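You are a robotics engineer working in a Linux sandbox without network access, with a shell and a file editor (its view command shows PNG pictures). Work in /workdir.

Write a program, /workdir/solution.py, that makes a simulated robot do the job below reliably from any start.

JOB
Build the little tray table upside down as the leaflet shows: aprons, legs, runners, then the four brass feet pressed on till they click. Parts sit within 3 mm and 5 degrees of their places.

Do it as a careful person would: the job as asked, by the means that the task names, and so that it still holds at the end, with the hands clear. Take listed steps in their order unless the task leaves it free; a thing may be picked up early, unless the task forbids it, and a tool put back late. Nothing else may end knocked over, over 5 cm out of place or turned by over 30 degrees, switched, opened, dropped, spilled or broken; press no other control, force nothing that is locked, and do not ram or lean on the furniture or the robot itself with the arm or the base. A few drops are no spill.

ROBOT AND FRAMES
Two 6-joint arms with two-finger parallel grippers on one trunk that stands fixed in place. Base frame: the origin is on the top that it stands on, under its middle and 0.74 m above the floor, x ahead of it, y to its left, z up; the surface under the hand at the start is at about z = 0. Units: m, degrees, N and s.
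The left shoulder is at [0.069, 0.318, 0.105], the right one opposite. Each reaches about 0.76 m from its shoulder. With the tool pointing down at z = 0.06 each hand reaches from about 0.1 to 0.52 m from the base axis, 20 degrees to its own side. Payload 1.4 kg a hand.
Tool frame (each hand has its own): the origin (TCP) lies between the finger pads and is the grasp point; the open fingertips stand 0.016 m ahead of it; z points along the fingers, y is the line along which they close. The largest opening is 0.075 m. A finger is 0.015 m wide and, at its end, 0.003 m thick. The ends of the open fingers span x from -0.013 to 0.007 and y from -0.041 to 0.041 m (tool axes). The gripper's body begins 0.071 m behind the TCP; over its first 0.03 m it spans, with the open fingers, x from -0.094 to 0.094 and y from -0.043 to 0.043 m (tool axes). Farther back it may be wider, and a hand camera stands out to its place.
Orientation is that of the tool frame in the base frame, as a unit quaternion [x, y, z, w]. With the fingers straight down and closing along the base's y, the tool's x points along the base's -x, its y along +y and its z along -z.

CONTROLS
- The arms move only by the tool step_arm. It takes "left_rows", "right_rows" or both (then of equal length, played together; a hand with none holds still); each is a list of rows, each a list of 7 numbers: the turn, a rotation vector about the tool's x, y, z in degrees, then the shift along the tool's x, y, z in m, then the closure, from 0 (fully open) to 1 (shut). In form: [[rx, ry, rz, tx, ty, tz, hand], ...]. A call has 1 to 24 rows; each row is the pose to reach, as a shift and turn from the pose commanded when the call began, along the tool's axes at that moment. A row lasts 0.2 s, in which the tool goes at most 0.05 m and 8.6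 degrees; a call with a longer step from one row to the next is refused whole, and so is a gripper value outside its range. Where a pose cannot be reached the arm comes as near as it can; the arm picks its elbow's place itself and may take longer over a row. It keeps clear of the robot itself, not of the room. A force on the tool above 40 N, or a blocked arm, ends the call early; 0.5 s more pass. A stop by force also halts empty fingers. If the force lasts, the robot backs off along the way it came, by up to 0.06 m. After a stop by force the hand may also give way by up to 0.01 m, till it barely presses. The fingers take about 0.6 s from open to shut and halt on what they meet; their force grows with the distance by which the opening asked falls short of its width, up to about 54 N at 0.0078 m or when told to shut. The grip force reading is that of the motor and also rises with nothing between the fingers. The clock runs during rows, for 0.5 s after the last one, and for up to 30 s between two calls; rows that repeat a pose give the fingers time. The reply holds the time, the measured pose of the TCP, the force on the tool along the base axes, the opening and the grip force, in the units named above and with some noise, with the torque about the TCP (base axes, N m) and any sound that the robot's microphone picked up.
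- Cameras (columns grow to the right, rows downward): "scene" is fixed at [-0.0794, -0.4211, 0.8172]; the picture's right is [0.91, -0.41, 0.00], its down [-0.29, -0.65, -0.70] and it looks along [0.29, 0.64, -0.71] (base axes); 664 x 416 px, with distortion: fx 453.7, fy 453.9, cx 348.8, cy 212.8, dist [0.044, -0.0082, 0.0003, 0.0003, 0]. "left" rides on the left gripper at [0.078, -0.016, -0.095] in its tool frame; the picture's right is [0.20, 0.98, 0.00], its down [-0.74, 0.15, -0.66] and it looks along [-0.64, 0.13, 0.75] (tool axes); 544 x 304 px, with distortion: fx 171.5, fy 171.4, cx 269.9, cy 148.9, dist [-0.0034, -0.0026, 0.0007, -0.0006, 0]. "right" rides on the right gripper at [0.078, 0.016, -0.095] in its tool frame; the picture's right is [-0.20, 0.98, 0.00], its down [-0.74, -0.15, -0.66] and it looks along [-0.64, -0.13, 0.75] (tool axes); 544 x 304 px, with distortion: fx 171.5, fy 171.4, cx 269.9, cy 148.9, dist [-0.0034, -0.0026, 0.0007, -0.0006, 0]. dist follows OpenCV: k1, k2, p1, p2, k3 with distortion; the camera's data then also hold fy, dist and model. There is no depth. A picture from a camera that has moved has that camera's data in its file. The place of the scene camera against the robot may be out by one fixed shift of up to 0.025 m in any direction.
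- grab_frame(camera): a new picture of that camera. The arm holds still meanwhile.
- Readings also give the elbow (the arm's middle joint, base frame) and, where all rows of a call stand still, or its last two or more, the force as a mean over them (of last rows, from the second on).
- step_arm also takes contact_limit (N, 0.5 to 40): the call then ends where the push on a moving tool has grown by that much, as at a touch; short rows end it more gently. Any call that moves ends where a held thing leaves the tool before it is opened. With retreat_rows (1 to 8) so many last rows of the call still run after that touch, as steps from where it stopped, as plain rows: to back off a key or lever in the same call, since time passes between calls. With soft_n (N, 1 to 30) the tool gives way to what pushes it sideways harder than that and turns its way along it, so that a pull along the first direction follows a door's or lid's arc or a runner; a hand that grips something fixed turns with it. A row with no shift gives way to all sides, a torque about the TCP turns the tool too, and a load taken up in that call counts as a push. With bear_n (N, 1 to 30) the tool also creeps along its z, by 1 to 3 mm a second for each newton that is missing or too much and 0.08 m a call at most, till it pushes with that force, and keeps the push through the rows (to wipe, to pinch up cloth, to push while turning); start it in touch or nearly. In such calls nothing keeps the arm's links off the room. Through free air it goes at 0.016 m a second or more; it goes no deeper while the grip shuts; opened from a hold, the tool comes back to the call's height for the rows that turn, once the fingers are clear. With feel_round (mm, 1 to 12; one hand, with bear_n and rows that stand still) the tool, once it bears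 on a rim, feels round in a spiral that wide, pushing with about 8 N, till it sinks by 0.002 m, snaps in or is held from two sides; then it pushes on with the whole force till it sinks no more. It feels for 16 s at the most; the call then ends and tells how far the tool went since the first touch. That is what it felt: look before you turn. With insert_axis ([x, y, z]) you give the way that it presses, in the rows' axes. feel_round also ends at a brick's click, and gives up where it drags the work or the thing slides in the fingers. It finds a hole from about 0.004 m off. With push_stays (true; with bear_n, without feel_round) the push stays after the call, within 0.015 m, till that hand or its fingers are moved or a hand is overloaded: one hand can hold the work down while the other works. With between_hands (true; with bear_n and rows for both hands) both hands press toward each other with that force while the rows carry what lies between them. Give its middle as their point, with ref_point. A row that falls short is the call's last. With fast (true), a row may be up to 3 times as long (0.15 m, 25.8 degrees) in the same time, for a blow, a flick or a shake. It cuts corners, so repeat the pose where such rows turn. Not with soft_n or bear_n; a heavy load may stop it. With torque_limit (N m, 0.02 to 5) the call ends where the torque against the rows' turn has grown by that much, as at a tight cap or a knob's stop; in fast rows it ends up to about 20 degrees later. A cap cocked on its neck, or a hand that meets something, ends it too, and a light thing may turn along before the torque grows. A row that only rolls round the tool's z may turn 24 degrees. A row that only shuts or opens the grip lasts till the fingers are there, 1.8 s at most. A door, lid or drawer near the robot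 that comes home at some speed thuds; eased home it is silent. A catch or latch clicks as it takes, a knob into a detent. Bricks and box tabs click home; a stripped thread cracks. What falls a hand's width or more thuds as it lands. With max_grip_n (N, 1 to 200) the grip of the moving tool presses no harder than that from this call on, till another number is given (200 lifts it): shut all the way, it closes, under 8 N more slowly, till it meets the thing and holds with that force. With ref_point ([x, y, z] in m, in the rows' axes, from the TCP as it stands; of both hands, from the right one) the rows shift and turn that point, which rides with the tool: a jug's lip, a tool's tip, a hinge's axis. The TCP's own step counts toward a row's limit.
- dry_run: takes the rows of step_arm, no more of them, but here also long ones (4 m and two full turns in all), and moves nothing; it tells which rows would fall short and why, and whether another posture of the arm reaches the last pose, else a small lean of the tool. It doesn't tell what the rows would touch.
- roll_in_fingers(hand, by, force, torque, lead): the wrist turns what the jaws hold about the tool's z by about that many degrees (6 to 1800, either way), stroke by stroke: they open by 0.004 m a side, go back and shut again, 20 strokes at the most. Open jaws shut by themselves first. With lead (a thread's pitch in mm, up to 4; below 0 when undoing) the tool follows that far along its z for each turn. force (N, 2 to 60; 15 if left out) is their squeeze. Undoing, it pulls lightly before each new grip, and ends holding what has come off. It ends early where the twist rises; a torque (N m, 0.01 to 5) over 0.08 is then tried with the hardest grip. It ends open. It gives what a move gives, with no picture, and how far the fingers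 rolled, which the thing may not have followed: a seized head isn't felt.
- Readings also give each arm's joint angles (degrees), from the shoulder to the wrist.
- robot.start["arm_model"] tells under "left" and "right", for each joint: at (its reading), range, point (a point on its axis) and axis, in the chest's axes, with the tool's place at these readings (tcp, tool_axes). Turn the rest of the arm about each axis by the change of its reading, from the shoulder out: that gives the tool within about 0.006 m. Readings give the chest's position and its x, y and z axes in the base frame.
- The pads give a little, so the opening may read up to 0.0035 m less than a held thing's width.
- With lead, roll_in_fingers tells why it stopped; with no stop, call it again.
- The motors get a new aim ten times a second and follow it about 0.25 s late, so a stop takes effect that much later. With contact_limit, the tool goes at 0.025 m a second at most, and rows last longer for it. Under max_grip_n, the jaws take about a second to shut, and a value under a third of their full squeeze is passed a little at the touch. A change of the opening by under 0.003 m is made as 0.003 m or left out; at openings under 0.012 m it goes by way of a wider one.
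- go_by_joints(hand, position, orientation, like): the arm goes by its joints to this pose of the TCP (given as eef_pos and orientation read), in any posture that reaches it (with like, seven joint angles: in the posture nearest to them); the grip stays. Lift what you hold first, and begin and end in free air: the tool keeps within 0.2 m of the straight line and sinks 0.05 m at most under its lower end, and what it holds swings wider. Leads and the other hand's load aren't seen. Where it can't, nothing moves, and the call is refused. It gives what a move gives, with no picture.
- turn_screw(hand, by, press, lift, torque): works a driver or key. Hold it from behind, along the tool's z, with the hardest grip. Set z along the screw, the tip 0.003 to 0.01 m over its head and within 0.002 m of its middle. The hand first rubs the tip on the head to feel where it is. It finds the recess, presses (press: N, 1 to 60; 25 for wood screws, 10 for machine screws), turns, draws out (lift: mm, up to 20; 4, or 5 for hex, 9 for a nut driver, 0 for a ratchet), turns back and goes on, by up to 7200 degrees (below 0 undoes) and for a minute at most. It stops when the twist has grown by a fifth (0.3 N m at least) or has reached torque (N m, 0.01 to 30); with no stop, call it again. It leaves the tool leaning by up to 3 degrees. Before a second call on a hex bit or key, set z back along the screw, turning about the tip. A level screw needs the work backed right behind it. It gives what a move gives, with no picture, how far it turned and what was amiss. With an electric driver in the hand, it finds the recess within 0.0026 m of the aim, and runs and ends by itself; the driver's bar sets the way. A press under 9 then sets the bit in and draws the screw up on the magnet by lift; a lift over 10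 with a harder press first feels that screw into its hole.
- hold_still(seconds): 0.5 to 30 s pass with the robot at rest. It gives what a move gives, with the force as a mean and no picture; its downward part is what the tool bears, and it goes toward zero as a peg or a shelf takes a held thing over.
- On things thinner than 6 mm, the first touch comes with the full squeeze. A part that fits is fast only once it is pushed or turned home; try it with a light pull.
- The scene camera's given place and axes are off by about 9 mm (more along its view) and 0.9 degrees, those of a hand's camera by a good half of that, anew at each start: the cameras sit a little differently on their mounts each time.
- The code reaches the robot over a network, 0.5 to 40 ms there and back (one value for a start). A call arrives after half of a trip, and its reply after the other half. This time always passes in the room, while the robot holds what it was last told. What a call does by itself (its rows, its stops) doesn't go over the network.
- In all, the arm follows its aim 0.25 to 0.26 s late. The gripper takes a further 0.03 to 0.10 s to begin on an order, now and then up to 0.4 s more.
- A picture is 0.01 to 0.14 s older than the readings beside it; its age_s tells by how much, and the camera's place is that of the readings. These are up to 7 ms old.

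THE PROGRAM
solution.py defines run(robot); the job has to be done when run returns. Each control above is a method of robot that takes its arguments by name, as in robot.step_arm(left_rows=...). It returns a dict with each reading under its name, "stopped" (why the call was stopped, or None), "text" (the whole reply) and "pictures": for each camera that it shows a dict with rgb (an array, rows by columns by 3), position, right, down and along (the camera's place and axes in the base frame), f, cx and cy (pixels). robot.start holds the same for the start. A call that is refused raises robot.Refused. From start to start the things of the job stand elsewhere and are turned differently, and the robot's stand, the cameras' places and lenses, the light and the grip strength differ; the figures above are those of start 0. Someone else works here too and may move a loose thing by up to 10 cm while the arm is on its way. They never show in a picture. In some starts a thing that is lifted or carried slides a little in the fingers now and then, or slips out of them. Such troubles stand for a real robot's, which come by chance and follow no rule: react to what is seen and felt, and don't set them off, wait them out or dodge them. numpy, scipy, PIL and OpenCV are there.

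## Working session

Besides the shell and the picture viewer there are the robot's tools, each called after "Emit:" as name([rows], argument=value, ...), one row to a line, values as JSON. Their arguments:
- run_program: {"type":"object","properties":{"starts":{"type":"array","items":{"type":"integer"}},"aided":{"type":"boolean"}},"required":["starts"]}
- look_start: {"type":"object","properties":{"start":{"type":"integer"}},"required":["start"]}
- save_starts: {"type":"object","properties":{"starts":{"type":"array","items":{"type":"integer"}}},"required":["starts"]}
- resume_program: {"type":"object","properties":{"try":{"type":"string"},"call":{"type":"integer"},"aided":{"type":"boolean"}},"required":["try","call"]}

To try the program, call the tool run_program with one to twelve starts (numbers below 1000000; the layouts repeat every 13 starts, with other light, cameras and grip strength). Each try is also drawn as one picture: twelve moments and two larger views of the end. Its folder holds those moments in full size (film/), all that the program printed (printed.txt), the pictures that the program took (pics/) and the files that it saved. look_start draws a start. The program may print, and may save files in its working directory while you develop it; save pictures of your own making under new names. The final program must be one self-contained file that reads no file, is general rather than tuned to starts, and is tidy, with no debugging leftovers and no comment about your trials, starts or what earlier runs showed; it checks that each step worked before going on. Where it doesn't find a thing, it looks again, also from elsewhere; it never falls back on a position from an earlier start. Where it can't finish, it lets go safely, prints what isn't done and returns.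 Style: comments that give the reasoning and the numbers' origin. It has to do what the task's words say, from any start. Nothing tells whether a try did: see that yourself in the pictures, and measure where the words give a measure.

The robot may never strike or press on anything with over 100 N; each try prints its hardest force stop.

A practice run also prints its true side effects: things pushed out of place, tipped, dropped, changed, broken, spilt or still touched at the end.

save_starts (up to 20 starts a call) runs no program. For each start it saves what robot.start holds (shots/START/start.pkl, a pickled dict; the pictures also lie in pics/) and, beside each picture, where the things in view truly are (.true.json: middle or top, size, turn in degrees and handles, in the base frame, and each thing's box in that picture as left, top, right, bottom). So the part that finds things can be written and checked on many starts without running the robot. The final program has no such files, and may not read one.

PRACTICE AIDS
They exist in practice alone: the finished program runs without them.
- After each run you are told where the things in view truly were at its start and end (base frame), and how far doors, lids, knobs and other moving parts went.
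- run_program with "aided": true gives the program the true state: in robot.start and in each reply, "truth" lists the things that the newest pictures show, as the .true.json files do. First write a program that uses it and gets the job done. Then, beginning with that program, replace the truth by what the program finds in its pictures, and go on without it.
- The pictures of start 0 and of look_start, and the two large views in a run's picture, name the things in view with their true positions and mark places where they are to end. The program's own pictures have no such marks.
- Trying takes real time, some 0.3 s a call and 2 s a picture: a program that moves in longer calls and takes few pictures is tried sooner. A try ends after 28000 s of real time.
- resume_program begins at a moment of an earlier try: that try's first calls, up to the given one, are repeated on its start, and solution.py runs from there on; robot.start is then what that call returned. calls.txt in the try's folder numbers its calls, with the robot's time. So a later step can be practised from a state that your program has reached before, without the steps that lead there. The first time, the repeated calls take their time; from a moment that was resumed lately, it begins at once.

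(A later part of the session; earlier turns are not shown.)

```bash
cd /workdir && cat src/a_*.py src/b_*.py
```

```text
"""Build the little tray table upside down: aprons, legs, runners, feet.

The joint readings are off by up to 2 cm while the parts fit to 0.6 mm, so everything is measured
with the hand cameras.  Outline models of the parts are fitted to the pictures, and one Kalman
filter keeps the poses of the parts together with the errors of both arms.  A part is picked by
sight, measured in the fingers, lined up over its place by sight and eased in with a small wiggle.

Units: m, rad.  Poses are 4 x 4 matrices; small changes of a pose are twists (turn, shift).
"""
import contextlib
import copy
import functools
import itertools

import cv2
import numpy as np
from scipy.spatial.transform import Rotation

DEG, MM = np.pi / 180, 1e-3
X, Y, Z = 0, 1, 2
UP = np.array([0.0, 0.0, 1.0])


# ------------------------------------------------------------------------------------ geometry

def turn(axis, angle):
    """The pose(s) turned by angle about a coordinate axis."""
    angle = np.asarray(angle, float)
    T = np.zeros(angle.shape + (4, 4)) + np.eye(4)
    i, j = (axis + 1) % 3, (axis + 2) % 3
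    T[..., i, i] = T[..., j, j] = np.cos(angle)
    T[..., j, i] = np.sin(angle)
    T[..., i, j] = -np.sin(angle)
    return T


def shift(x=0.0, y=0.0, z=0.0):
    """The pose(s) shifted along the coordinate axes."""
    T = np.zeros(np.broadcast(x, y, z).shape + (4, 4)) + np.eye(4)
    T[..., 0, 3], T[..., 1, 3], T[..., 2, 3] = x, y, z
    return T


def inv(T):
    U = T.copy()
    U[..., :3, :3] = np.swapaxes(T[..., :3, :3], -1, -2)
    U[..., :3, 3:] = -U[..., :3, :3] @ T[..., :3, 3:]
    return U


def carry(T, points):
    """Points (n x 3) of a frame, as seen from outside when the frame has the pose(s) T."""
    return points @ np.swapaxes(T[..., :3, :3], -1, -2) + T[..., None, :3, 3]


def delta(twist_):
    T = shift(*twist_[3:])
    T[:3, :3] = cv2.Rodrigues(np.array(twist_[:3], float))[0]
    return T


def twist(T):
    return np.r_[cv2.Rodrigues(np.array(T[:3, :3]))[0].ravel(), T[:3, 3]]


def adjoint(T):
    """Takes a twist in the frame T to the same twist in the outer frame."""
    A = np.zeros((6, 6))
    A[:3, :3] = A[3:, 3:] = T[:3, :3]
    A[3:, :3] = np.cross(T[:3, 3], T[:3, :3].T).T
    return A


def spread(degrees, millimetres):
    """The covariance of a twist with these standard deviations (one or three of each)."""
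    return np.diag(np.r_[np.multiply(degrees, [DEG] * 3), np.multiply(millimetres, [MM] * 3)] ** 2)


def norm(v):
    return np.linalg.norm(v, axis=-1)


def unit(v):
    return v / (norm(v)[..., None] + 1e-12)


def ramp(value, low, high):
    return np.clip((value - low) / (high - low), 0, 1)


def grid(*axes):
    """All combinations of the given values, one to a row."""
    return np.stack(np.meshgrid(*axes, indexing="ij"), -1).reshape(-1, len(axes)).astype(float)


class Boxes:
    """Boxes in space, each a pose and its three half sizes."""

    def __init__(self, boxes):
        self.boxes = boxes
        self.into = inv(np.array([pose for pose, _ in boxes]).reshape(-1, 4, 4))
        self.half = np.array([half for _, half in boxes]).reshape(-1, 1, 3)

    def distance(self, points):
        """From each box (first axis) to each point; below zero inside it."""
        d = np.abs(carry(self.into, points.reshape(-1, 3))) - self.half
        x, y, z = np.moveaxis(d, -1, 0)
        outside = np.sqrt(np.maximum(x, 0) ** 2 + np.maximum(y, 0) ** 2 + np.maximum(z, 0) ** 2)
        return (outside + np.minimum(np.maximum(np.maximum(x, y), z), 0)).reshape(len(d), *points.shape[:-1])

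    def near(self, balls, reach):
        """Those of the boxes that may come within reach of these balls (centre and radius)."""
        points = balls.reshape(-1, 4)[:, :3]
        cells = np.unique(np.rint(points / 0.04).astype(np.int16).copy().view("i2,i2,i2")).view(np.int16)
        close = self.distance(cells.reshape(-1, 3) * 0.04).min(1) < reach + 0.035 + balls[..., 3].max()
        return Boxes([box for box, keep in zip(self.boxes, close) if keep])

    def hide(self, eye, points, grow):
        """Which points have a box, grown on all sides, between them and the eye."""
        start = carry(self.into, eye[None])
        way = carry(self.into, points) - start + 1e-12
        a, b = (-self.half - grow - start) / way, (self.half + grow - start) / way
        enter, leave = np.minimum(a, b).max(-1), np.maximum(a, b).min(-1)
        return ((enter < leave) & (enter < 1) & (leave > 0)).any(0)


# ---------------------------------------------------------------------------------- kinematics
# The six joints are counted alike for both arms: swing, shoulder, elbow, wrist pitch, wrist roll
# and spin.  Link lengths and ranges are those of robot.start["arm_model"].

SIDES = {"left": 1, "right": -1}
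UPPER_ARM, FOREARM, WRIST = 0.264, (0.245, 0.06), 0.074
FINGERS_DOWN = turn(Y, np.pi)
FLANGE_TO_TOOL = FINGERS_DOWN @ shift(0.044, 0, 0.1663)
LINKS = [np.eye(4), shift(0.02), shift(z=UPPER_ARM) @ turn(Y, -np.pi / 2),
         shift(FOREARM[0], 0, FOREARM[1]) @ turn(Y, -np.pi / 2), shift(z=-WRIST), np.eye(4)]
JOINT_AXES = [Z, Y, Y, Y, X, Z]
# The ranges, cut down to where the arm is neither stretched nor folded nor pointing backward.
LOWEST = np.array([-115, -55, 37, -86, -70, -116]) * DEG
HIGHEST = np.array([115, 85, 165, 86, 70, 116]) * DEG


def arm_base(side):
    return shift(0.06, 0.3 * SIDES[side], 0.105)


def chain(base, q):
    """The frames of the six joints and of the tool for joint angles q (... x 6)."""
    frames, T = [], base
    for k in range(6):
        T = T @ LINKS[k] @ turn(JOINT_AXES[k], q[..., k])
        frames.append(T)
    return frames + [T @ FLANGE_TO_TOOL]


def solve(base, tool):
    """The joint angles for tool pose(s), elbow up.  Out of reach they are out of range."""
    flange = inv(base) @ tool @ inv(FLANGE_TO_TOOL)
    x, y, z = np.moveaxis(flange[..., :3, 3], -1, 0)
    swing = np.arctan2(y, x)
    R = turn(Z, -swing) @ flange
    pitch = np.arctan2(R[..., 0, 2], R[..., 2, 2])
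    roll = np.arcsin(np.clip(-R[..., 1, 2], -1, 1))
    spin = np.arctan2(R[..., 1, 0], R[..., 1, 1])
    out, up = np.hypot(x, y) - 0.02 + WRIST * np.sin(pitch), z + WRIST * np.cos(pitch)
    d, a, b = np.hypot(out, up), UPPER_ARM, np.hypot(*FOREARM)
    shoulder = np.arctan2(out, up) - np.arccos(np.clip((d * d + a * a - b * b) / (2 * a * d), -1, 1))
    elbow = np.arccos(np.clip((d * d - a * a - b * b) / (2 * a * b), -1, 1)) + np.arctan2(FOREARM[1], FOREARM[0])
    return np.stack([swing, shoulder, elbow, pitch + np.pi - shoulder - elbow, roll, spin], -1)


def joint_twists(frames):
    """The twist (in the base frame, 6 x 6, a column each) that one radian of each joint gives."""
    axes = np.array([T[:3, axis] for T, axis in zip(frames, JOINT_AXES)])
    points = np.array([T[:3, 3] for T in frames[:6]])
    return np.vstack([axes.T, np.cross(points, axes).T])


def weight_torques(frames):
    """What the arm's weight does to each joint (N m); the masses are rough, only the form counts."""
    twists, torques = joint_twists(frames), np.zeros(6)
    for link, kg, point in ((1, 1.3, (0, 0, 0.13)), (2, 1.4, (0.16, 0, 0.04)), (5, 1.0, (0, 0, -0.046))):
        x, y, _ = carry(frames[link], np.array([point]))[0]
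        torques[:link + 1] -= 9.81 * kg * (twists[0] * y - twists[1] * x + twists[5])[:link + 1]
    return torques


# -------------------------------------------------------------------------------------- shapes
# All sizes were measured from close pictures of the parts.  A part's origin is the middle of its
# underside, x runs along it (for a leg, along its slot) and z is up as it will sit in the table.

DARK_WOOD, LIGHT_WOOD, BRASS, BAMBOO, PAPER, RIM, SHADE = range(7)
# How log(red, green, blue) changes on stepping over an edge, out of each of these.
STEP_OFF = np.array([(-0.5, 0.9, 0), (0, -1, 1), (0, -1, 1), (0, -1, 1), (0.5, 0, -1), (-0.6, -0.4, 0), (0.6, 0.4, 0)])
ANY_CHANGE = (0, 0, 0)
PART_TINTS = (LIGHT_WOOD, DARK_WOOD, BRASS)


class Shape:
    """A thing's edges as sample points (for fitting) and its bulk as boxes (for hiding and hitting)."""

    def __init__(self, name, tint, step=3 * MM):
        self.name, self.tint, self.colour, self.step = name, tint, STEP_OFF[tint], step
        self.boxes, self.cores = [], []      # cores lie inside it and hide its own far edges
        self.deck = None                     # half length, half width and height of a face that parts stand on
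        self.sharp = np.zeros((0, 5, 3))     # point, direction, the two faces' normals, colour rule
        self.smooth = np.zeros((0, 2))       # radius and height on a round shaft along z

    def box(self, half_x, half_y, low, high, x=0.0, y=0.0):
        self.boxes.append((shift(x, y, (low + high) / 2), (half_x, half_y, (high - low) / 2)))

    @property
    def middle(self):
        return shift(z=max(centre[Z, 3] + half[Z] for centre, half in self.boxes) / 2)

    def edge(self, a, b, face, other_face, colour=None):
        """A straight edge between two faces.  With a colour rule of its own it is a hollow's rim."""
        a, b = np.array(a, float), np.array(b, float)
        count = max(1, int(norm(b - a) / self.step))
        rule = ANY_CHANGE if colour is None else colour
        rows = [[a + (b - a) * (k + 0.5) / count, unit(b - a), face, other_face, rule] for k in range(count)]
        self.sharp = np.concatenate([self.sharp, rows])

    def loop(self, corners, height, face, hollow=False):
        """The level edges round a polygon that is listed counterclockwise."""
        corners = [np.array([x, y, height]) for x, y in corners]
        for a, b in zip(corners, corners[1:] + corners[:1]):
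            wall = np.cross(unit(b - a), UP)
            self.edge(a, b, face * UP, wall, STEP_OFF[SHADE] if hollow else None)

    def ring(self, radius, height, face, x=0.0, count=16, hollow=False):
        # The sides of a polygon drawn round the circle touch it at their middles.
        angles = np.arange(count) * 2 * np.pi / count
        radius /= np.cos(np.pi / count)
        self.loop(list(zip(x + radius * np.cos(angles), radius * np.sin(angles))), height, face, hollow)

    def posts(self, half_x, half_y, low, high):
        for sx, sy in grid((1, -1), (1, -1)):
            self.edge((sx * half_x, sy * half_y, low), (sx * half_x, sy * half_y, high), (sx, 0, 0), (0, sy, 0))

    def edges(self, eye):
        """Points, directions, outward normals, colour rules and trust of the edges that face the eye."""
        point, along, face, other, rule = np.moveaxis(self.sharp, 1, 0)
        sight = unit(eye - point)
        a, b = (sight * face).sum(1), (sight * other).sum(1)
        rim = rule.any(1)
        front, back = np.maximum(a, b), np.minimum(a, b)
        # A face seen almost edge-on is too thin for its inner edge to be told from the outer one,
        # and it mirrors the bench, so that the outer one is doubtful too.
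        seen = np.where(rim, a > 0.15, (front > 0) & ((back <= 0) | (back > 0.1)))
        trust = np.where(~rim & (front < 0.12), 0.2, 1)[seen]
        outward = np.where(rim[:, None], other, face + other)
        rule = np.where((~rim & (back <= 0))[:, None], self.colour, rule)
        found = [np.stack([point, along, outward, rule], 1)[seen]]
        radius, height = self.smooth.T
        off_axis = np.hypot(eye[X], eye[Y])
        if len(radius) and off_axis > 3 * radius.max():
            for side in (1, -1):
                angle = np.arctan2(eye[Y], eye[X]) + side * np.arccos(radius / off_axis)
                out = np.c_[np.cos(angle), np.sin(angle), 0 * angle]
                found.append(np.stack([out * radius[:, None] + UP * height[:, None],
                                       0 * out + UP, out, 0 * out + self.colour], 1))
        found = np.concatenate(found)
        return *np.moveaxis(found, 1, 0), np.r_[trust, np.ones(len(found) - len(trust))]


def rectangle(half_x, half_y, x=0.0, y=0.0):
    return [(x + half_x, y - half_y), (x + half_x, y + half_y), (x - half_x, y + half_y), (x - half_x, y - half_y)]


TOP_HEIGHT, GROOVE_DEPTH = 0.018, 0.007
APRON_HEIGHT, LEG_SHOULDER, LEG_HEIGHT, RUNNER_HEIGHT, FOOT_HEIGHT = 0.032, 0.096, 0.117, 0.012, 0.013
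LEG_X, LEG_Y, SHORT_APRON_X = 0.082, 0.066, 0.108       # the places in the top's frame


def top_shape():
    shape = Shape("top", DARK_WOOD)
    shape.box(0.13, 0.095, 0, TOP_HEIGHT)
    shape.deck = (0.13, 0.095, TOP_HEIGHT)
    half = [(0.13, -0.08), (0.13, 0.08), (0.115, 0.095), (-0.115, 0.095)]
    outline = half + [(-x, -y) for x, y in half]
    shape.loop(outline, TOP_HEIGHT, 1)
    groove, pocket = 0.0046, 0.0117
    near, far = LEG_X - pocket, LEG_X + pocket
    half = [(near, -groove), (near, -pocket), (far, -pocket), (far, -groove), (0.1006, -groove)]
    half += [(x, -y) for x, y in half[::-1]]
    for side in (1, -1):
        shape.loop([(s * x, s * y + side * LEG_Y) for s in (1, -1) for x, y in half], TOP_HEIGHT, 1, hollow=True)
        shape.loop(rectangle(groove, 0.0586, x=side * SHORT_APRON_X), TOP_HEIGHT, 1, hollow=True)
    return shape


def apron_shape(name, half_length, scallop):
    """A board whose upper edge has three scallops of that length between two flat ends."""
    shape, half = Shape(name, LIGHT_WOOD, 2.5 * MM), 0.004
    shape.box(half_length, half, 0, APRON_HEIGHT)
    shape.loop(rectangle(half_length, half), 0, -1)
    shape.posts(half_length, half, 0, APRON_HEIGHT)
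    x = np.arange(0.5, 15.1) / 10
    profile = np.c_[x * scallop, 0.028 - np.where(x < 0.5, 0.006, 0.004) * np.abs(np.cos(np.pi * x))]
    profile = np.r_[profile, [(1.5 * scallop + 0.002, APRON_HEIGHT), (half_length, APRON_HEIGHT)]]
    for end in (1, -1):
        for (xa, za), (xb, zb) in zip(profile, profile[1:]):
            for side in (1, -1):
                shape.edge((end * xa, side * half, za), (end * xb, side * half, zb),
                           unit(np.array([end * (za - zb), 0, xb - xa])), (0, side, 0))
        for x, face in ((half_length, (end, 0, 0)), (profile[-2, 0], (-0.9 * end, 0, 0.45))):
            shape.edge((end * x, -half, APRON_HEIGHT), (end * x, half, APRON_HEIGHT), UP, face)
        shape.cores.append((shift(end * (half_length + profile[-2, 0]) / 2, 0, 0.016),
                            ((half_length - profile[-2, 0]) / 2 - MM, half - MM / 2, 0.015)))
    return shape


def leg_shape():
    shape, half, slot, block = Shape("leg", DARK_WOOD, 2.5 * MM), 0.011, 0.0046, 0.043
    shape.box(half, half, 0, block)
    shape.box(0.009, 0.009, block, LEG_SHOULDER)
    shape.box(0.005, 0.005, LEG_SHOULDER, LEG_HEIGHT)
    shape.cores = [(shift(z=z) @ turn(Z, angle), (r, r, h)) for angle in np.array([0, 30, 60]) * DEG
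                   for z, r, h in ((0.069, 0.006, 0.026), (0.105, 0.003, 0.0105))]
    shape.posts(half, half, 0, block)
    shape.loop(rectangle(half, half), block, 1)
    for side in (1, -1):
        shape.edge((-half, side * half, 0), (half, side * half, 0), -UP, (0, side, 0))
        for end in (1, -1):
            x, y = end * half, side * slot
            shape.edge((x, y, 0), (x, side * half, 0), -UP, (end, 0, 0))
            shape.edge((x, y, 0), (x, y, 0.032), (end, 0, 0), (0, -side, 0))
    shape.ring(0.009, LEG_SHOULDER, 1)
    shape.ring(0.0042, LEG_HEIGHT - 0.0006, 1, count=10)        # the middle of the peg's chamfer
    shape.smooth = np.array([(0.009, z * MM) for z in (50, 53, 56, 59, 69, 72, 75, 78, 88, 91, 93)]
                            + [(0.0048, z * MM) for z in range(99, 115, 2)])
    return shape


def runner_shape():
    shape = Shape("runner", LIGHT_WOOD)
    shape.box(0.088, 0.012, 0, RUNNER_HEIGHT)
    shape.posts(0.088, 0.012, 0, RUNNER_HEIGHT)
    for height, face in ((0, -1), (RUNNER_HEIGHT, 1)):
        shape.loop(rectangle(0.088, 0.012), height, face)
        for end in (1, -1):
            shape.ring(0.0058, height, face, x=end * LEG_Y, count=20, hollow=True)
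    return shape


def foot_shape():
    shape = Shape("foot", BRASS)
    shape.box(0.009, 0.009, 0, FOOT_HEIGHT)
    shape.ring(0.009, 0, -1, count=24)
    shape.ring(0.0086, FOOT_HEIGHT - 0.0004, 1, count=24)       # the middle of the rounded edge
    shape.smooth = np.array([(0.009, z * MM) for z in (1.5, 3.5, 5.5, 7.5, 9.5)])
    return shape


def tray_shape(name, half_length, racks):
    """A rim, two bearers for a runner, and racks; each is half length, half width, height, x and y."""
    shape = Shape(name, RIM, 6 * MM)
    shape.deck = (half_length, 0.128, 0.005)
    bars = [bar for side in (1, -1) for bar in ((half_length, 0.002, 0.013, 0, side * 0.128),
                                                (0.002, 0.128, 0.013, side * half_length, 0),
                                                (0.004, 0.022, 0.013, side * 0.04, -0.09))]
    for half_x, half_y, height, x, y in bars + racks:
        shape.box(half_x, half_y, 0, height, x, y)
        # Its top is lighter than its sides; the rim's rounded corners are left out.
        ends = [half - 0.01 * (half > 0.1) for half in (half_x, half_y)]
        shape.loop(rectangle(*ends, x, y)[::-1], height, 1, hollow=True)
    return shape


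def leaflet_shape():
    """A tent of card whose faces lean by 20 degrees.  The origin is 3 cm behind the foot of its front."""
    shape = Shape("leaflet", PAPER, 10 * MM)
    shape.box(0.21, 0.03, 0, MM)
    front = shift(y=-0.03) @ turn(X, -20 * DEG)
    shape.boxes += [(front @ shift(0, 0.04, 0.141), (0.21, 0.04, 0.141)), (shift(y=0.12), (0.21, 0.1, 0.14))]
    corners = carry(front, np.array([(-0.21, 0, 0.282), (-0.21, 0, 0), (0.21, 0, 0), (0.21, 0, 0.282)]))
    for a, b in zip(corners, corners[1:]):
        shape.edge(a, b, -front[:3, Y], front[:3, Y] + 0.01 * np.cross(front[:3, Y], unit(b - a)))
    return shape


def basket_shape():
    """The basket with its heap of cloth, which is only in the way."""
    shape = Shape("basket", BAMBOO)
    shape.box(0.125, 0.125, 0, 0.035)
    shape.box(0.09, 0.09, 0, 0.07)
    return shape


def fingers_shape(width):
    """The outline of the open fingers as the hand's own camera sees it, in the tool frame."""
    shape = Shape("fingers", SHADE)
    outer = [(5.8, 3.05, 14.8), (5.9, 7.7, -11.6), (5.8, 21.3, -43.9)]
    inner = [(2.0, 0.1, 16.1), (-5.6, 0.2, 16.0), (-18.4, 0.1, 1.5), (-55.9, 2.7, -39.5)]
    for side, (line, out) in itertools.product((1, -1), ((outer, 1), (inner, -1))):
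        line = (np.array(line) * MM + (0, width / 2, 0)) * (1, side, 1)
        for a, b in zip(line, line[1:]):
            shape.edge(a, b, (1, 0, 0), (0, side * out, 0), STEP_OFF[SHADE])
    return shape


def gripper_hulls(width):
    """Convex pieces that together cover the gripper in its camera's picture."""
    tip = [(6, 0, 16), (6, 3, 16), (-6, 0, 16), (-6, 3, 16)]
    knee = [(6, 0, -12), (6, 8, -12), (-31, 0, -12)]
    root = [(6, 0, -48), (6, 24, -48), (6, 24, -69), (6, 0, -69), (-83, 2, -69)]
    hulls = [grid((-0.09, 0.007), (-0.05, 0.05), (-0.0605, -0.11))]
    for side, piece in itertools.product((1, -1), (tip + knee, knee + root)):
        hulls.append((np.array(piece) * MM + (0, width / 2, 0)) * (1, side, 1))
    return hulls


TOP, LEG, RUNNER, FOOT = top_shape(), leg_shape(), runner_shape(), foot_shape()
LEAFLET, BASKET = leaflet_shape(), basket_shape()
LEG_TRAY = tray_shape("leg tray", 0.143, [(0.128, 0.004, 0.023, 0, 0.065)])
APRON_TRAY = tray_shape("apron tray", 0.123, [(0.03, 0.003, 0.015, 0, slot + side) for slot, side in
                                              grid((-0.04, 0.005, 0.05, 0.095), (0.0075, -0.0075))])
LONG_APRON, SHORT_APRON = apron_shape("long apron", 0.1, 0.0427), apron_shape("short apron", 0.058, 0.028)
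```

```bash
cd /workdir && cat src/c_*.py
```

```text
# ------------------------------------------------------------------------------ fitting outlines

EDGE_STEP = 0.08        # a step in log colour that is as likely an edge as grain
EDGE_ERROR = 0.6        # px; well above the scatter of single points, since neighbours err alike


def chroma(rgb):
    """Log of red over green, of green over blue, and of green."""
    log = np.log(rgb + 8)
    return np.stack([log[..., 0] - log[..., 1], log[..., 1] - log[..., 2], log[..., 1]], -1)


class View:
    """A hand camera's picture, with the joint angles and the opening at which it was taken."""

    def __init__(self, picture, arm, width):
        self.arm, self.width = arm, width
        self.lens = (picture["f"], picture["fy"], picture["cx"], picture["cy"], *picture["dist"][:4])
        self.q = solve(arm_base(arm.side), camera_pose(picture) @ inv(arm.nominal_mount))
        self.rgb = cv2.GaussianBlur(np.asarray(picture["rgb"], np.float32), (0, 0), 0.6)
        self.open = np.zeros(self.rgb.shape[:2], np.uint8)
        self.open[2:-2, 2:-2] = 1

    def mask_gripper(self):
        covered = np.zeros_like(self.open)
        for hull in gripper_hulls(self.width):
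            pixels = self.project(carry(inv(self.arm.mount()), hull))
            cv2.fillConvexPoly(covered, cv2.convexHull(np.rint(pixels).astype(np.int32)), 1)
        self.open[cv2.dilate(covered, np.ones((5, 5))) > 0] = 0

    def project(self, points):
        f, fy, cx, cy, k1, k2, p1, p2 = self.lens
        depth = np.maximum(points[..., 2], 1e-3)
        x, y = points[..., 0] / depth, points[..., 1] / depth
        r = np.minimum(x * x + y * y, 4)
        radial = 1 + k1 * r + k2 * r * r
        return np.stack([f * (x * radial + 2 * p1 * x * y + p2 * (r + 2 * x * x)) + cx,
                         fy * (y * radial + p1 * (r + 2 * y * y) + 2 * p2 * x * y) + cy], -1)

    def shows(self, pixels):
        rows, columns = self.open.shape
        return self.open[np.clip(pixels[..., 1] + 0.5, 0, rows - 1).astype(int),
                         np.clip(pixels[..., 0] + 0.5, 0, columns - 1).astype(int)] > 0

    def colours(self, pixels):
        return cv2.remap(self.rgb, pixels.astype(np.float32), None, cv2.INTER_LINEAR,
                         borderMode=cv2.BORDER_REPLICATE)

    def tints(self):
        """How much each pixel looks like dark wood, light wood, brass, bamboo, paper and a rim, from 0 to 1.

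        Colours are taken relative to the bench, which cancels the camera's cast.  As (u, v) the first
        five then measure about (0.32, 0.1), (0.15, 0.27), (0.13, 0.6), (0.04, 0.22) and (-0.12, -0.22).
        The trays have nearly the bench's colour, but their rims show as fine light lines.
        """
        u, v, light = np.moveaxis(chroma(self.rgb) - self.arm.bench_colour, -1, 0)
        red = ramp(u - 0.6 * v, 0.06, 0.18)
        return np.stack([red * ramp(v, -0.3, -0.15),
                         ramp(u + 0.6 * v, 0.08, 0.22) * ramp(u - 0.3 * v, 0, 0.04) * (1 - red),
                         ramp(v - 1.7 * u, 0.1, 0.3) * ramp(v, 0.2, 0.45),
                         ramp(v - 1.7 * u, 0.05, 0.12) * ramp(v, 0.08, 0.16),
                         ramp(-v, 0.08, 0.18) * ramp(-u, 0, 0.06) * ramp(light, -0.3, 0),
                         ramp(light - cv2.GaussianBlur(light, (0, 0), 2), 0, 0.1) * ramp(-u, -0.08, -0.02)], -1).astype(np.float16)

    def roughness(self):
        """Fine detail within dark wood, from 0 to 1.  Only that sets a leg off from the smooth top."""
        light = np.log(self.rgb[..., 0] + self.rgb[..., 1] + 8)
        detail = np.abs(cv2.GaussianBlur(light, (0, 0), 0.7) - cv2.GaussianBlur(light, (0, 0), 1.6))
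        within = cv2.erode(np.uint8(self.tints[..., DARK_WOOD] > 0.1), np.ones((5, 5)))
        return np.float16(within * cv2.GaussianBlur(ramp(detail, 0.005, 0.02), (0, 0), 1))


def camera_pose(picture):
    u, _, v = np.linalg.svd(np.array([picture["right"], picture["down"], picture["along"]]).T)
    T = shift(*picture["position"])
    T[:3, :3] = u @ v
    return T


class Outline:
    """A shape's edge points as they fall in a view when it has the pose T in the camera's frame."""

    def __init__(self, view, shape, T, hiders):
        eye = inv(T)[:3, 3]
        point, along, outward, rule, trust = shape.edges(eye)
        seen = carry(T, point)
        pixel = view.project(seen)
        keep = (seen[:, 2] > 0.02) & view.shows(pixel) & ~hiders.hide(np.zeros(3), seen, 1.8 * MM)
        keep &= ~Boxes(shape.cores).hide(eye, point, 0)
        point, along, outward, seen = point[keep], along[keep], outward[keep], seen[keep]
        self.view, self.pixel, self.rule, self.trust = view, pixel[keep], rule[keep], trust[keep]
        rate = np.stack([view.project(seen + T[:3, k] * 1e-5) - self.pixel for k in range(3)], -1) * 1e5
        normal = unit(np.einsum("nij,nj->ni", rate, along))[:, ::-1] * (1, -1)
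        slope = np.einsum("ni,nij->nj", normal, rate)
        sign = np.where((slope * outward).sum(1) < 0, -1, 1)[:, None]
        self.normal = normal * sign
        self.jacobian = np.c_[np.cross(point, slope), slope] * sign     # px outward for a twist

    def __len__(self):
        return len(self.pixel)

    def scan(self, reach):
        """Across each point: offsets in half pixels, colours there, edge strength, and what is in sight."""
        offsets = np.arange(-reach - 1, reach + 1.01, 0.5)
        pixels = self.pixel[:, None] + self.normal[:, None] * offsets[:, None]
        aside = self.normal[:, None, ::-1] * (1, -1)
        colour = sum(self.view.colours(pixels + k * aside) for k in (-1, 0, 1)) / 3
        log = np.log(colour + 8)
        step = log[:, 4:] - log[:, :-4]
        # An edge that isn't of the expected colour still counts a little: glare hides colours.
        ruled = self.rule.any(1)[:, None]
        strength = np.maximum(np.einsum("nsk,nk->ns", step, self.rule), norm(step) * np.where(ruled, 0.1, 0.3))
        return offsets[2:-2], colour, strength, self.view.shows(pixels[:, 2:-2])

    def nearest_edges(self, reach):
        """The offset to the best edge within reach of each point, to a fraction of a pixel, and its weight."""
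        offsets, colour, strength, _ = self.scan(reach + 1)
        # Blur is symmetric in light, not in grey levels; the power 1.5 leaves the least bias.
        light = colour ** 1.5
        change, mean = light[:, 3:-1] - light[:, 1:-3], unit(light.mean(1))[:, None]
        # A soft shadow beside an edge changes only the brightness, so a change of hue counts more.
        slope = norm(change - 0.6 * (change * mean).sum(-1, keepdims=True) * mean)
        strength = strength * peaks(slope)
        best = np.clip((strength * np.exp(-(offsets / reach) ** 2)).argmax(1), 1, len(offsets) - 2)
        rows = np.arange(len(self))
        before, at, after = (slope[rows, best + k] for k in (-1, 0, 1))
        between = np.clip((before - after) / (2 * (before - 2 * at + after) - 1e-9), -0.6, 0.6)
        return offsets[best] + 0.5 * between, belief(strength[rows, best])


def peaks(values):
    found = np.zeros(values.shape, bool)
    found[:, 1:-1] = (values[:, 1:-1] >= values[:, 2:]) & (values[:, 1:-1] > values[:, :-2])
    return found


def belief(strength):
    return strength ** 2 / (strength ** 2 + EDGE_STEP ** 2)


def search(outlines, expected, cov, rng):
    """The twist that lays most of the outlines on edges, by hill climbing from many draws of the prior."""
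    J, information = np.vstack([outline.jacobian for outline in outlines]), np.linalg.inv(cov)
    reach = int(np.clip(3 * np.sqrt(np.median(((J @ cov) * J).sum(1))) + 3, 4, 45))
    (offsets, *_), _, strength, in_sight = zip(*(outline.scan(reach) for outline in outlines))
    strength, in_sight = np.vstack(strength), np.vstack(in_sight)
    strength = strength * peaks(strength) * in_sight
    best, trust = np.argsort(-strength, 1)[:, :8], np.concatenate([outline.trust for outline in outlines])
    weight, place = belief(np.take_along_axis(strength, best, 1)) * trust[:, None], offsets[best]
    draws = expected + rng.standard_normal((160, 6)) @ np.linalg.cholesky(cov).T
    draws[0] = 0
    products, rows = (J[:, :, None] * J[:, None]).reshape(-1, 36), np.arange(len(J))
    for blur in [b for b in (4, 2, 1) if b <= reach / 2]:
        pull = weight[:, None] * np.exp(-0.5 * ((offsets[:, None] - place[:, None]) / blur) ** 2)
        goal, pull = np.take_along_axis(place, pull.argmax(2), 1), pull.max(2)
        pull[:, [0, -1]] = 0
        for step in range(5):
            at = np.clip(np.rint((draws @ J.T + reach) * 2), 0, 4 * reach).astype(int)
            w = pull[rows, at] * 0.3 / blur ** 2
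            if step < 4:
                pulled = (w * goal[rows, at]) @ J + information @ expected
                draws = np.linalg.solve((w @ products).reshape(-1, 6, 6) + information, pulled[..., None])[..., 0]
        off = draws - expected
        score = 0.3 * (pull[rows, at] + 0.3 * ~in_sight[rows, at]).sum(1) - 0.5 * ((off @ information) * off).sum(1)
        draws = draws[np.argsort(-score)[:len(draws) // 2]]
    return draws[0]


class Fit:
    """A shape fitted to a view, starting from the pose expected in the camera's frame and its covariance."""

    FEWEST_POINTS = 12

    def __init__(self, view, shape, expected, cov, hiders):
        self.pose, self.points, self.quality, self.surprise, self.merit = expected, 0, 0.0, 0.0, 0.0
        cov = cov + spread(0.01, 0.01)
        rng, information = np.random.default_rng(0), np.linalg.inv(cov)
        for reach in (None, None, None, 2, 2, 1.5):
            outline = Outline(view, shape, self.pose, hiders)
            if len(outline) < self.FEWEST_POINTS:
                return
            J, back = outline.jacobian, twist(inv(self.pose) @ expected)
            if reach is None:
                if np.median(((J @ cov) * J).sum(1)) > 0.5 ** 2:
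                    self.pose = self.pose @ delta(search([outline], back, cov, rng))
                continue
            offset, weight = outline.nearest_edges(reach)
            x = np.zeros(6)
            for tolerance in (0.6 * reach, 0.4 * reach, 0.5, 0.4):
                w = weight * outline.trust / (1 + ((offset - J @ x) / tolerance) ** 2) ** 2 / EDGE_ERROR ** 2
                self.information = (J.T * w) @ J
                x = np.linalg.solve(self.information + information, (J.T * w) @ offset + information @ back)
            self.pose = self.pose @ delta(x)
        self.outline, self.support = outline, weight * (np.abs(offset - J @ x) < 0.8)
        # Edges within a thing show only where the light happens to set them off, so they count less.
        self.points = len(outline)
        self.quality = np.average(self.support, weights=np.where(outline.rule.any(1), 1, 0.25) * outline.trust)
        self.change = twist(inv(expected) @ self.pose)
        self.surprise = np.sqrt(self.change @ information @ self.change)
        self.merit = self.quality - 0.005 * self.surprise ** 2
```

```bash
cd /workdir && cat src/d_*.py src/e_*.py
```

```text
# ---------------------------------------------------------------------------------- the filter

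class Filter:
    """One Kalman filter over everything.  Each owner keeps its own mean and a block of the covariance."""

    def __init__(self):
        self.cov, self.owners = np.zeros((0, 0)), []

    def join(self, owner, cov):
        start, count = len(self.cov), len(cov)
        self.cov = np.pad(self.cov, (0, count))
        owner.block = slice(start, start + count)
        self.cov[owner.block, owner.block] = cov
        self.owners.append(owner)

    def leave(self, owner):
        start, count = owner.block.start, owner.block.stop - owner.block.start
        self.cov = np.delete(np.delete(self.cov, owner.block, 0), owner.block, 1)
        self.owners.remove(owner)
        for other in self.owners:
            if other.block.start > start:
                other.block = slice(other.block.start - count, other.block.stop - count)

    def recast(self, owner, J, cov):
        """The owner's error becomes J times the present state, and a new part of this covariance."""
        self.cov[owner.block] = J @ self.cov
        self.cov[:, owner.block] = self.cov @ J.T
        self.loosen(owner, cov)

    def loosen(self, owner, cov):
        self.cov[owner.block, owner.block] += cov

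    def rows(self, *blocks):
        """A Jacobian over the whole state from (owner, its columns) pairs."""
        J = np.zeros((6, len(self.cov)))
        for owner, columns in blocks:
            J[:, owner.block] += columns
        return J

    def update(self, J, expected_cov, change, information):
        """Take in a fit that moved by change from a prior of expected_cov and added this information."""
        gain = self.cov @ J.T
        step = gain @ np.linalg.solve(expected_cov, change)
        self.cov -= gain @ np.linalg.solve(np.eye(6) + information @ expected_cov, information) @ gain.T
        self.cov = (self.cov + self.cov.T) / 2
        for owner in self.owners:
            owner.correct(step[owner.block])


class Thing:
    """Something with a pose: on the bench (no parent), set in the top, or in a hand."""

    def __init__(self, shape, pose, parent=None):
        self.shape, self.local, self.parent = shape, pose, parent

    def correct(self, step):
        self.local = self.local @ delta(step)

    @property
    def pose(self):
        return self.local if self.parent is None else self.parent.pose @ self.local

    def boxes(self, frame=np.eye(4)):
        pose = frame @ self.pose
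        return [(pose @ centre, half) for centre, half in self.shape.boxes]


class ArmModel:
    """Where an arm truly is, given its readings.

    Its errors are: offsets of the joints, the stand of its base, the camera's seat on the gripper,
    bending under its weight, and play in the gears, which changes with every move.  Their likely
    sizes were measured on this kind of arm, with its camera against things of known place.
    """

    OFFSET, STAND, SEAT, BEND, PLAY = (slice(6 * k, 6 * k + 6) for k in range(5))
    PLAY_SIZE = np.array([0.11, 0.03, 0.03, 0.04, 0.05, 0.09]) * DEG

    def __init__(self, side, nominal_mount):
        self.side, self.nominal_mount, self.bench_colour = side, nominal_mount, None
        self.errors = np.zeros(30)
        self.errors[self.STAND][Y] = -0.85 * DEG
        self.errors[self.BEND] = np.array([0, 0.03, 0.05, 0.65, 0.9, 0]) * DEG      # for each N m
        self.q = self.seen_at = np.zeros(6)

    def prior(self):
        return np.diag(np.r_[(np.array([0.6, 0.6, 0.6, 2.5, 1.7, 2.2]) * DEG) ** 2,
                             np.diag(spread(0.35, (11, 3.5, 2.5))), np.diag(spread(0.4, 4.5)),
                             (np.array([0, 0.05, 0.05, 0.3, 0.4, 0]) * DEG) ** 2, self.PLAY_SIZE ** 2])

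    def correct(self, step):
        self.errors = self.errors + step

    def base(self):
        return arm_base(self.side) @ delta(self.errors[self.STAND])

    def mount(self):
        return delta(self.errors[self.SEAT]) @ self.nominal_mount

    def misreading(self, q):
        """True joint angles less the read ones."""
        torques = weight_torques(chain(arm_base(self.side), q))
        return self.errors[self.OFFSET] + self.errors[self.BEND] * torques + self.errors[self.PLAY]

    def tool(self, q):
        return chain(self.base(), q + self.misreading(q))[-1]

    @property
    def pose(self):
        return self.tool(self.q)

    def joints_for(self, tool):
        """The readings at which the tool truly has this pose."""
        true = solve(self.base(), tool)
        return true - self.misreading(true - self.errors[self.OFFSET])

    def camera(self, q):
        """The camera's pose and the twists (base frame) that the arm's errors give it."""
        frames = chain(self.base(), q + self.misreading(q))
        joints = joint_twists(frames)
        columns = np.hstack([joints, adjoint(self.base()), adjoint(frames[-1]),
                             joints * weight_torques(frames), joints])
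        return frames[-1] @ self.mount(), columns


class Scene:
    """The arms and the things, and how a picture corrects them."""

    # No picture is trusted beyond this: lenses and models have errors of their own.
    FLOOR = spread(0.03, 0.05)

    def __init__(self, arms):
        self.filter, self.arms, self.things = Filter(), arms, []
        for arm in arms:
            self.filter.join(arm, arm.prior())

    def add(self, shape, pose, cov, parent=None):
        thing = Thing(shape, pose, parent)
        self.filter.join(thing, cov)
        self.things.append(thing)
        return thing

    def remove(self, thing):
        self.filter.leave(thing)
        self.things.remove(thing)

    @contextlib.contextmanager
    def tentatively(self):
        """Whatever is added or believed in here is forgotten afterward."""
        items = [self, self.filter, *self.filter.owners]
        saved = [{name: copy.copy(value) for name, value in vars(item).items()
                  if isinstance(value, (list, np.ndarray))} for item in items]
        yield
        for item, state in zip(items, saved):
            vars(item).update(state)

    def attach(self, thing, parent, kept=np.eye(6), cov=0.0):
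        """Hand a thing over to another parent.  Of its error there, kept stays and cov is added."""
        J = self.rows(thing, 1) + self.rows(parent, -1)
        J = kept @ adjoint(inv(thing.pose)) @ J
        thing.local, thing.parent = inv(parent.pose) @ thing.pose if parent else thing.pose, parent
        self.filter.recast(thing, J, cov)

    def rows(self, owner, sign):
        """The twist (base frame) that the filter's errors give to a thing or to an arm's tool."""
        if owner is None:
            return 0.0
        if isinstance(owner, Thing):
            return self.filter.rows((owner, sign * adjoint(owner.pose))) + self.rows(owner.parent, sign)
        columns = owner.camera(owner.q)[1]
        columns[:, owner.SEAT] = 0
        return self.filter.rows((owner, sign * columns))

    def begin(self, view):
        """Before a new view: the play is partly forgotten, the more so the farther the arm has moved."""
        arm, cov = view.arm, self.filter.cov
        kept = 0.8 * np.exp(-np.abs(view.q - arm.seen_at).max() / (10 * DEG))
        play = np.arange(arm.block.start, arm.block.stop)[arm.PLAY]
        cov[play] *= kept
        cov[:, play] *= kept
        cov[play, play] += (1 - kept ** 2) * arm.PLAY_SIZE ** 2
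        arm.errors[arm.PLAY] *= kept
        arm.seen_at = view.q

    def expect(self, view, thing):
        """The thing's pose in the camera's frame and its Jacobian over the filter's state."""
        arm = view.arm
        blocks = [(thing, np.eye(6))] if thing in self.things else []
        if thing.parent is arm:
            columns = np.zeros((6, len(arm.errors)))
            columns[:, arm.SEAT] = -adjoint(inv(thing.local))
            return inv(arm.mount()) @ thing.local, self.filter.rows(*blocks, (arm, columns))
        camera, columns = arm.camera(view.q)
        if isinstance(thing.parent, Thing):
            blocks.append((thing.parent, adjoint(inv(thing.local))))
        return inv(camera) @ thing.pose, self.filter.rows(*blocks, (arm, -adjoint(inv(thing.pose)) @ columns))

    def ground(self, poses):
        """The height at which things would stand there: on the bench, in a tray or on the top."""
        heights = np.zeros(poses.shape[:-2])
        for thing in self.things:
            if thing.shape.deck:
                within = (np.abs((inv(thing.pose) @ poses)[..., :2, 3]) < thing.shape.deck[:2]).all(-1)
                heights = np.maximum(heights, within * thing.shape.deck[Z])
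        return heights

    def hiders(self, view, thing):
        into = inv(view.arm.camera(view.q)[0])
        return Boxes([box for other in self.things if other is not thing for box in other.boxes(into)])

    def fit(self, view, thing, extra=0.0):
        """Fit without believing it yet; extra is the covariance of a move that the thing may have made."""
        expected, J = self.expect(view, thing)
        cov = J @ self.filter.cov @ J.T + self.FLOOR + extra
        fit = Fit(view, thing.shape, expected, cov, self.hiders(view, thing))
        fit.thing, fit.rows, fit.cov, fit.extra = thing, J, cov, extra
        return fit

    def believe(self, fit):
        if np.any(fit.extra):
            self.filter.loosen(fit.thing, fit.extra)
        self.filter.update(fit.rows, fit.cov, fit.change, fit.information)

    def observe(self, view, thing, move=None, quality=0.4, only_moves=False):
        """Fit the thing and believe the fit if it is good.  A move is assumed only if it fits clearly better."""
        fit = still = self.fit(view, thing)
        if move is not None and fit.merit < 0.85:
            moved = self.fit(view, thing, move)
            if moved.merit > fit.merit + 0.1:
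                fit = moved
        fit.good = fit.quality >= quality and fit.surprise < 6
        if fit.good and not (only_moves and fit is still):
            self.believe(fit)
        return fit
# -------------------------------------------------------------------------------------- motion

FULL_WIDTH, FINGERTIP = 0.075, 0.016
# How far a joint may stand from its aim before its motor overcomes the friction.
STICTION = np.array([0.2, 0.33, 0.5, 0.4, 0.35, 0.3]) * DEG
STIFFNESS = np.array([80, 80, 80, 10, 10, 10])      # N m/rad: force readings against how far the joints give


class Trouble(Exception):
    """A step didn't work."""


def tool_pose(heading, tilt):
    """Fingers down, the camera looking toward heading, and the fingers leaning that way by tilt."""
    return turn(Z, heading) @ turn(Y, -np.asarray(tilt)) @ FINGERS_DOWN


def gripper_balls():
    """Balls (centre and radius, tool frame) that fill the gripper's body, its camera and the shut fingers."""
    body = [(x, y, -85, 22) for x in (-72, -45, -15) for y in (-24, 0, 24)]
    body += [(x, y, -93, 22) for x in (15, 45, 74) for y in (-21, 21)]
    body += [(-44, 0, -130, 50), (20, 0, -130, 35), (80, 0, -118, 40)]
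    fingers = []
    for z in (14.4, 8, 1, -7, -16, -27, -40, -56):
        radius = np.interp(z, (-48, -12, 16), (12, 4, 1.5))
        front, back = 6 - radius, np.interp(z, (-69, 16), (-83, -6)) + radius
        for x in np.linspace(front, back, 2 + int((front - back) / max(7, 2.5 * radius))):
            fingers += [(x, side * radius, z, radius) for side in (1, -1)]
    for_each_width = np.outer([0] * len(body) + [0.5, -0.5] * (len(fingers) // 2), (0, 1, 0, 0))
    return np.array(body + fingers) * MM, for_each_width


GRIPPER_BALLS, GRIPPER_OPENING = gripper_balls()


def shape_balls(shape):
    """Balls that fill a part, in its own frame."""
    balls = []
    for centre, half in shape.boxes:
        radius = min(half)
        axes = [np.linspace(radius - h, h - radius, 1 + int(np.ceil((h - radius) / 0.007))) for h in half]
        balls += [(*point, 1.2 * radius) for point in carry(centre, grid(*axes))]
    return np.array(balls)


def placed(T, balls):
    centres = carry(T, balls[..., :3])
    return np.concatenate([centres, np.broadcast_to(balls[..., 3:], centres.shape[:-1] + (1,))], -1)


def clearance(obstacles, balls):
    """From each obstacle (first axis) to the nearest ball of each set."""
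    return (obstacles.distance(balls[..., :3]) - balls[..., 3]).min(-1)


LINK_BALLS = {1: np.array([(0, 0, z, 0.045) for z in (0.13, 0.2, 0.264)]),
              2: np.array([(x, 0, 0.06, 0.04) for x in (0.06, 0.12, 0.18, 0.245)]),
              3: np.array([(0, 0, -0.05, 0.045)])}


# The robot stops short where these balls of the gripper would meet its columns, their foot plates
# or the pole, each taken as a rod with a radius (mapped with dry_run, good to about 1 cm).
GUARDS = np.array([(-23, 0, -47, 82), (92, 0, -85, 34)]) * MM
TRUNK = Boxes([(shift(0.06, y), (0, 0, 0.095)) for y in (0.3, -0.3)]
              + [(shift(0.07, y), (0, 0.082, 0.061)) for y in (0.3, -0.3)] + [(shift(), (0, 0, 0.2))])
TRUNK_RADII = np.array([0.044, 0.044, 0, 0, 0.03])


def straight(start, goal, count):
    """So many poses along the straight way from start to goal, the goal included."""
    change = twist(inv(start) @ goal)
    return np.array([start @ delta(change * (k + 1) / count) for k in range(count)])


class Arm(ArmModel):
    """One arm: what it was last told, what it reads, and the ways to move it."""

    def __init__(self, robot, side):
        self.robot, self.side, self.closure, self.snapped = robot, side, 0.0, False
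        self.held = self.other = None
        super().__init__(side, inv(self.read_pose(robot.start)) @ camera_pose(robot.start["pictures"][side]))
        self.read(robot.start)
        self.aim = self.sent = self.q
        self.sent_known, self.refused = False, np.zeros((0, 6))
        self.lag, self.lag_looks = np.zeros(6), 0

    def read_pose(self, reply):
        T = shift(*reply[self.side + "_eef_pos"])
        T[:3, :3] = Rotation.from_quat(reply[self.side + "_orientation"]).as_matrix()
        return T

    def read(self, reply):
        self.q = solve(arm_base(self.side), self.read_pose(reply))
        self.width, self.reply = reply[self.side + "_width"], reply

    def commanded(self, q):
        return chain(arm_base(self.side), np.asarray(q))[-1]

    def rows(self, path, closure):
        """The rows of a call that runs through these joint aims."""
        changes = inv(self.commanded(self.sent)) @ self.commanded(path - self.lag)
        changes = [twist(T) / np.repeat([DEG, 1], 3) for T in changes]
        return {self.side + "_rows": [[*change.round(6).tolist(), float(closure)] for change in changes]}

    def play(self, path):
        """Run through these joint aims, one to a row.  Raises Trouble if the robot stops short."""
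        for first in range(0, len(path), 20):       # 20 rows stay under half a turn
            aims = path[first:first + 20]
            self.read(self.robot.step_arm(**self.rows(aims, self.closure)))
            self.snapped |= any(sound in str(self.reply.get("heard")) for sound in ("snap", "click"))
            self.aim, self.sent = aims[-1], aims[-1] - self.lag
            if self.reply["stopped"] or "out of reach" in self.reply["text"]:
                if not self.reply["stopped"]:
                    self.refused = np.vstack([self.refused, self.q])
                # A stop resets the commanded poses of both arms.
                self.aim = self.sent = self.q
                self.sent_known = self.other.sent_known = False
                raise Trouble(f"the {self.side} arm stopped short ({self.reply['stopped'] or 'out of reach'})")

    def learn_lag(self):
        """Settled in free air, the arm rests up to a millimetre off its aim, and much the same nearby."""
        self.lag_looks += 1
        self.lag = self.lag + np.clip(self.q - self.sent - self.lag, -3 * STICTION, 3 * STICTION) / (self.lag_looks + 0.3)

    def accepts(self, tool):
        """Close to the trunk, ask the robot whether it would go to this true pose, and remember a no."""
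        q = self.joints_for(tool)
        if self.trunk_gaps(q).min() > 0.02:
            return True
        self.resync()
        above, inward = self.raised(q[0]), q + np.array([0, -0.4, 0.8, -0.4, 0, 0]) * DEG      # 3 mm to spare
        path = np.vstack([np.linspace(self.aim, above, 8), np.linspace(above, inward, 8)])
        if "fall short" not in self.robot.dry_run(**self.rows(path, self.closure))["text"]:
            return True
        self.refused = np.vstack([self.refused, q])
        return False

    def resync(self):
        """Rows count from the commanded pose, which only an absolute move makes known."""
        if not self.sent_known:
            T = self.commanded(self.sent)
            self.read(self.robot.go_by_joints(hand=self.side, position=T[:3, 3].tolist(),
                                              orientation=Rotation.from_matrix(T[:3, :3]).as_quat().tolist(),
                                              like=self.reply[self.side + "_joint angles"]))
            self.sent_known = not self.reply["stopped"]

    def between(self, start, goal, stride):
        """Joint aims from start to goal, gently started and stopped, the tool going at most stride a row."""
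        poses = self.commanded(np.linspace(start, goal, 9))
        steps = np.array([twist(inv(a) @ b) for a, b in zip(poses, poses[1:])])
        rows = 8 * max(norm(steps[:, 3:]).max() / stride, norm(steps[:, :3]).max() / (8 * DEG))
        speed = np.r_[0.5, np.ones(max(0, int(np.ceil(rows)) - 1)), 0.5]
        return start + (goal - start) * (np.cumsum(speed) / speed.sum())[:, None]

    def glide(self, waypoints, stride=0.04):
        stops = [self.aim, *waypoints]
        self.play(np.vstack([self.between(a, b, stride) for a, b in zip(stops, stops[1:])]))

    def line(self, goal, stride=0.008):
        """Joint aims along the straight way from the present aim to a true pose of the tool."""
        start = self.tool(self.aim)
        change = twist(inv(start) @ goal)
        count = 1 + int(max(norm(change[3:]) / stride, norm(change[:3]) / (3 * DEG)))
        return np.array([self.joints_for(T) for T in straight(start, goal, count)])

    def shake(self, q):
        """A back-and-forth of each joint by its stiction, signed so that the fingertips move least."""
        frames = chain(arm_base(self.side), q)
        twists = adjoint(inv(frames[-1] @ shift(z=FINGERTIP))) @ joint_twists(frames)
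        patterns = grid((1,), *[(1, -1)] * 5) * STICTION
        return patterns[norm(patterns @ twists[3:].T).argmin()]

    def settling(self, q, count=12):
        """A fading shake leaves each joint in the middle of its friction band: 0.4 mm off instead of 2."""
        k = np.arange(count + 1)
        return q + self.shake(q) * (4 * (1 - k / count) * (-1.0) ** k)[:, None]

    def go(self, goal, stride=0.008, settle=False):
        path = self.line(goal, stride)
        if (self.slacks(path) < np.minimum(0, self.slacks(self.aim)) - 2 * DEG).any():
            raise Trouble("the way leaves the arm's range")
        self.play(np.vstack([path, self.settling(path[-1])]) if settle else path)

    def press(self, tool, point, newtons):
        """Press straight down on a point that the tool meets at this pose.

        Aiming lower would do it too, but the soft joints would then push aside nearly as hard.
        """
        q = self.joints_for(tool)
        twists = joint_twists(chain(self.base(), q + self.errors[self.OFFSET]))
        torques = twists.T @ np.r_[np.cross(point, -UP), -UP] * newtons
        self.play(np.linspace(self.aim, q + torques / STIFFNESS, 6)[1:])

    def grip(self, width):
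        self.closure = 1 - width / FULL_WIDTH
        self.play(np.array([self.sent + self.lag]))

    def trunk_gaps(self, q):
        return np.moveaxis(clearance(TRUNK, placed(self.commanded(q), GUARDS)), 0, -1) - TRUNK_RADII

    def slacks(self, q):
        """How far joint aims keep from each limit, in rad; a gap of 1 cm counts as a degree.

        The limits are the joints' ends, the trunk, the swing axis under the wrist, and refused aims.
        """
        frames = chain(arm_base(self.side), q)
        gaps = np.concatenate([self.trunk_gaps(q) + 0.015, (inv(frames[0]) @ frames[-2])[..., X, 3:] - 0.04], -1)
        refused = np.abs(q[..., None, :] - self.refused).max(-1) - 3 * DEG
        return np.concatenate([q - LOWEST, HIGHEST - q, gaps * DEG / 0.01, refused], -1)

    def room(self, tools):
        """The least slack at true poses of the tool; the wrist must be in range truly as well as by its reading."""
        true = solve(self.base(), tools)
        return np.minimum(self.slacks(true - self.errors[self.OFFSET]).min(-1), (HIGHEST - np.abs(true))[..., 3:].min(-1))

    def leaning(self, tool):
        """This pose of the tool, its fingers leaning outward as far as the wrist needs to reach it."""
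        out = tool[:3, 3] - self.base()[:3, 3]
        spot = shift(*tool[:3, 3]) @ turn(Z, np.arctan2(out[Y], out[X]))
        leans = spot @ turn(Y, -np.arange(0, 50) * DEG) @ inv(spot) @ tool
        room = self.room(leans)
        return leans[np.minimum(room, 0).argmax()]

    def balls(self, q, width=None, load=True):
        """The balls of arm, gripper and held part in the base frame, for joint aims q (... x 6)."""
        frames = chain(self.base(), q + self.errors[self.OFFSET])
        balls = [placed(frames[k], LINK_BALLS[k]) for k in LINK_BALLS]
        opening = np.multiply.outer(self.width if width is None else width, GRIPPER_OPENING)
        balls.append(placed(frames[-1], GRIPPER_BALLS + opening))
        if self.held and load:
            balls.append(placed(frames[-1] @ self.held.local, shape_balls(self.held.shape)))
        return np.concatenate(balls, -2)

    def raised(self, swing):
        """Drawn in and high, where the arm is in nobody's way."""
        return np.r_[swing, np.array([-28, 105, 68, 0, 0]) * DEG]

    def route(self, goal, obstacles, rng, margin=0.025):
        """Waypoints to the joint aim goal that keep a margin, which may shrink toward tight ends."""
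        ends = np.array([self.aim, goal])
        tight, end_points = clearance(obstacles, self.balls(ends))[..., None], self.commanded(ends)[:, None, :3, 3]
        least = np.minimum(2 * DEG, self.slacks(ends).min(0)) - 0.2 * DEG

        def free(a, b):
            q = np.linspace(a, b, 3 + int(np.abs(b - a).max() / (2 * DEG)))
            away = norm(self.commanded(q)[:, :3, 3] - end_points)
            needed = np.minimum(margin, (tight - 0.002 + 0.15 * away).min(1))
            return (self.slacks(q) > least).all() and (clearance(obstacles, self.balls(q)) > needed).all()

        if free(*ends):
            return [goal]
        # Grow a tree from each end, mostly upward and inward, until the two see each other.
        trees = [[[ends[0]]], [[goal]]]
        for attempt in range(600):
            mine, other = trees[attempt % 2], trees[1 - attempt % 2]
            path = mine[rng.integers(len(mine))] if rng.random() < 0.5 else mine[0]
            toward = self.raised(path[-1][0]) + rng.normal(0, 1, 6) * (15, 20, 20, 20, 20, 50) * DEG
            node = np.clip(path[-1] + (toward - path[-1]) * rng.uniform(0.15, 1), LOWEST + 3 * DEG, HIGHEST - 3 * DEG)
            if free(path[-1], node):
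                mine.append(path + [node])
                for back in sorted(other, key=lambda p: np.abs(p[-1] - node).max())[:3]:
                    if free(node, back[-1]):
                        way = (mine[-1] + back[::-1])[::1 - 2 * (attempt % 2)]
                        k = 1
                        while k < len(way) - 1:
                            if free(way[k - 1], way[k + 1]):
                                del way[k]
                            else:
                                k += 1
                        return way[1:]
        raise Trouble("no free way")
```

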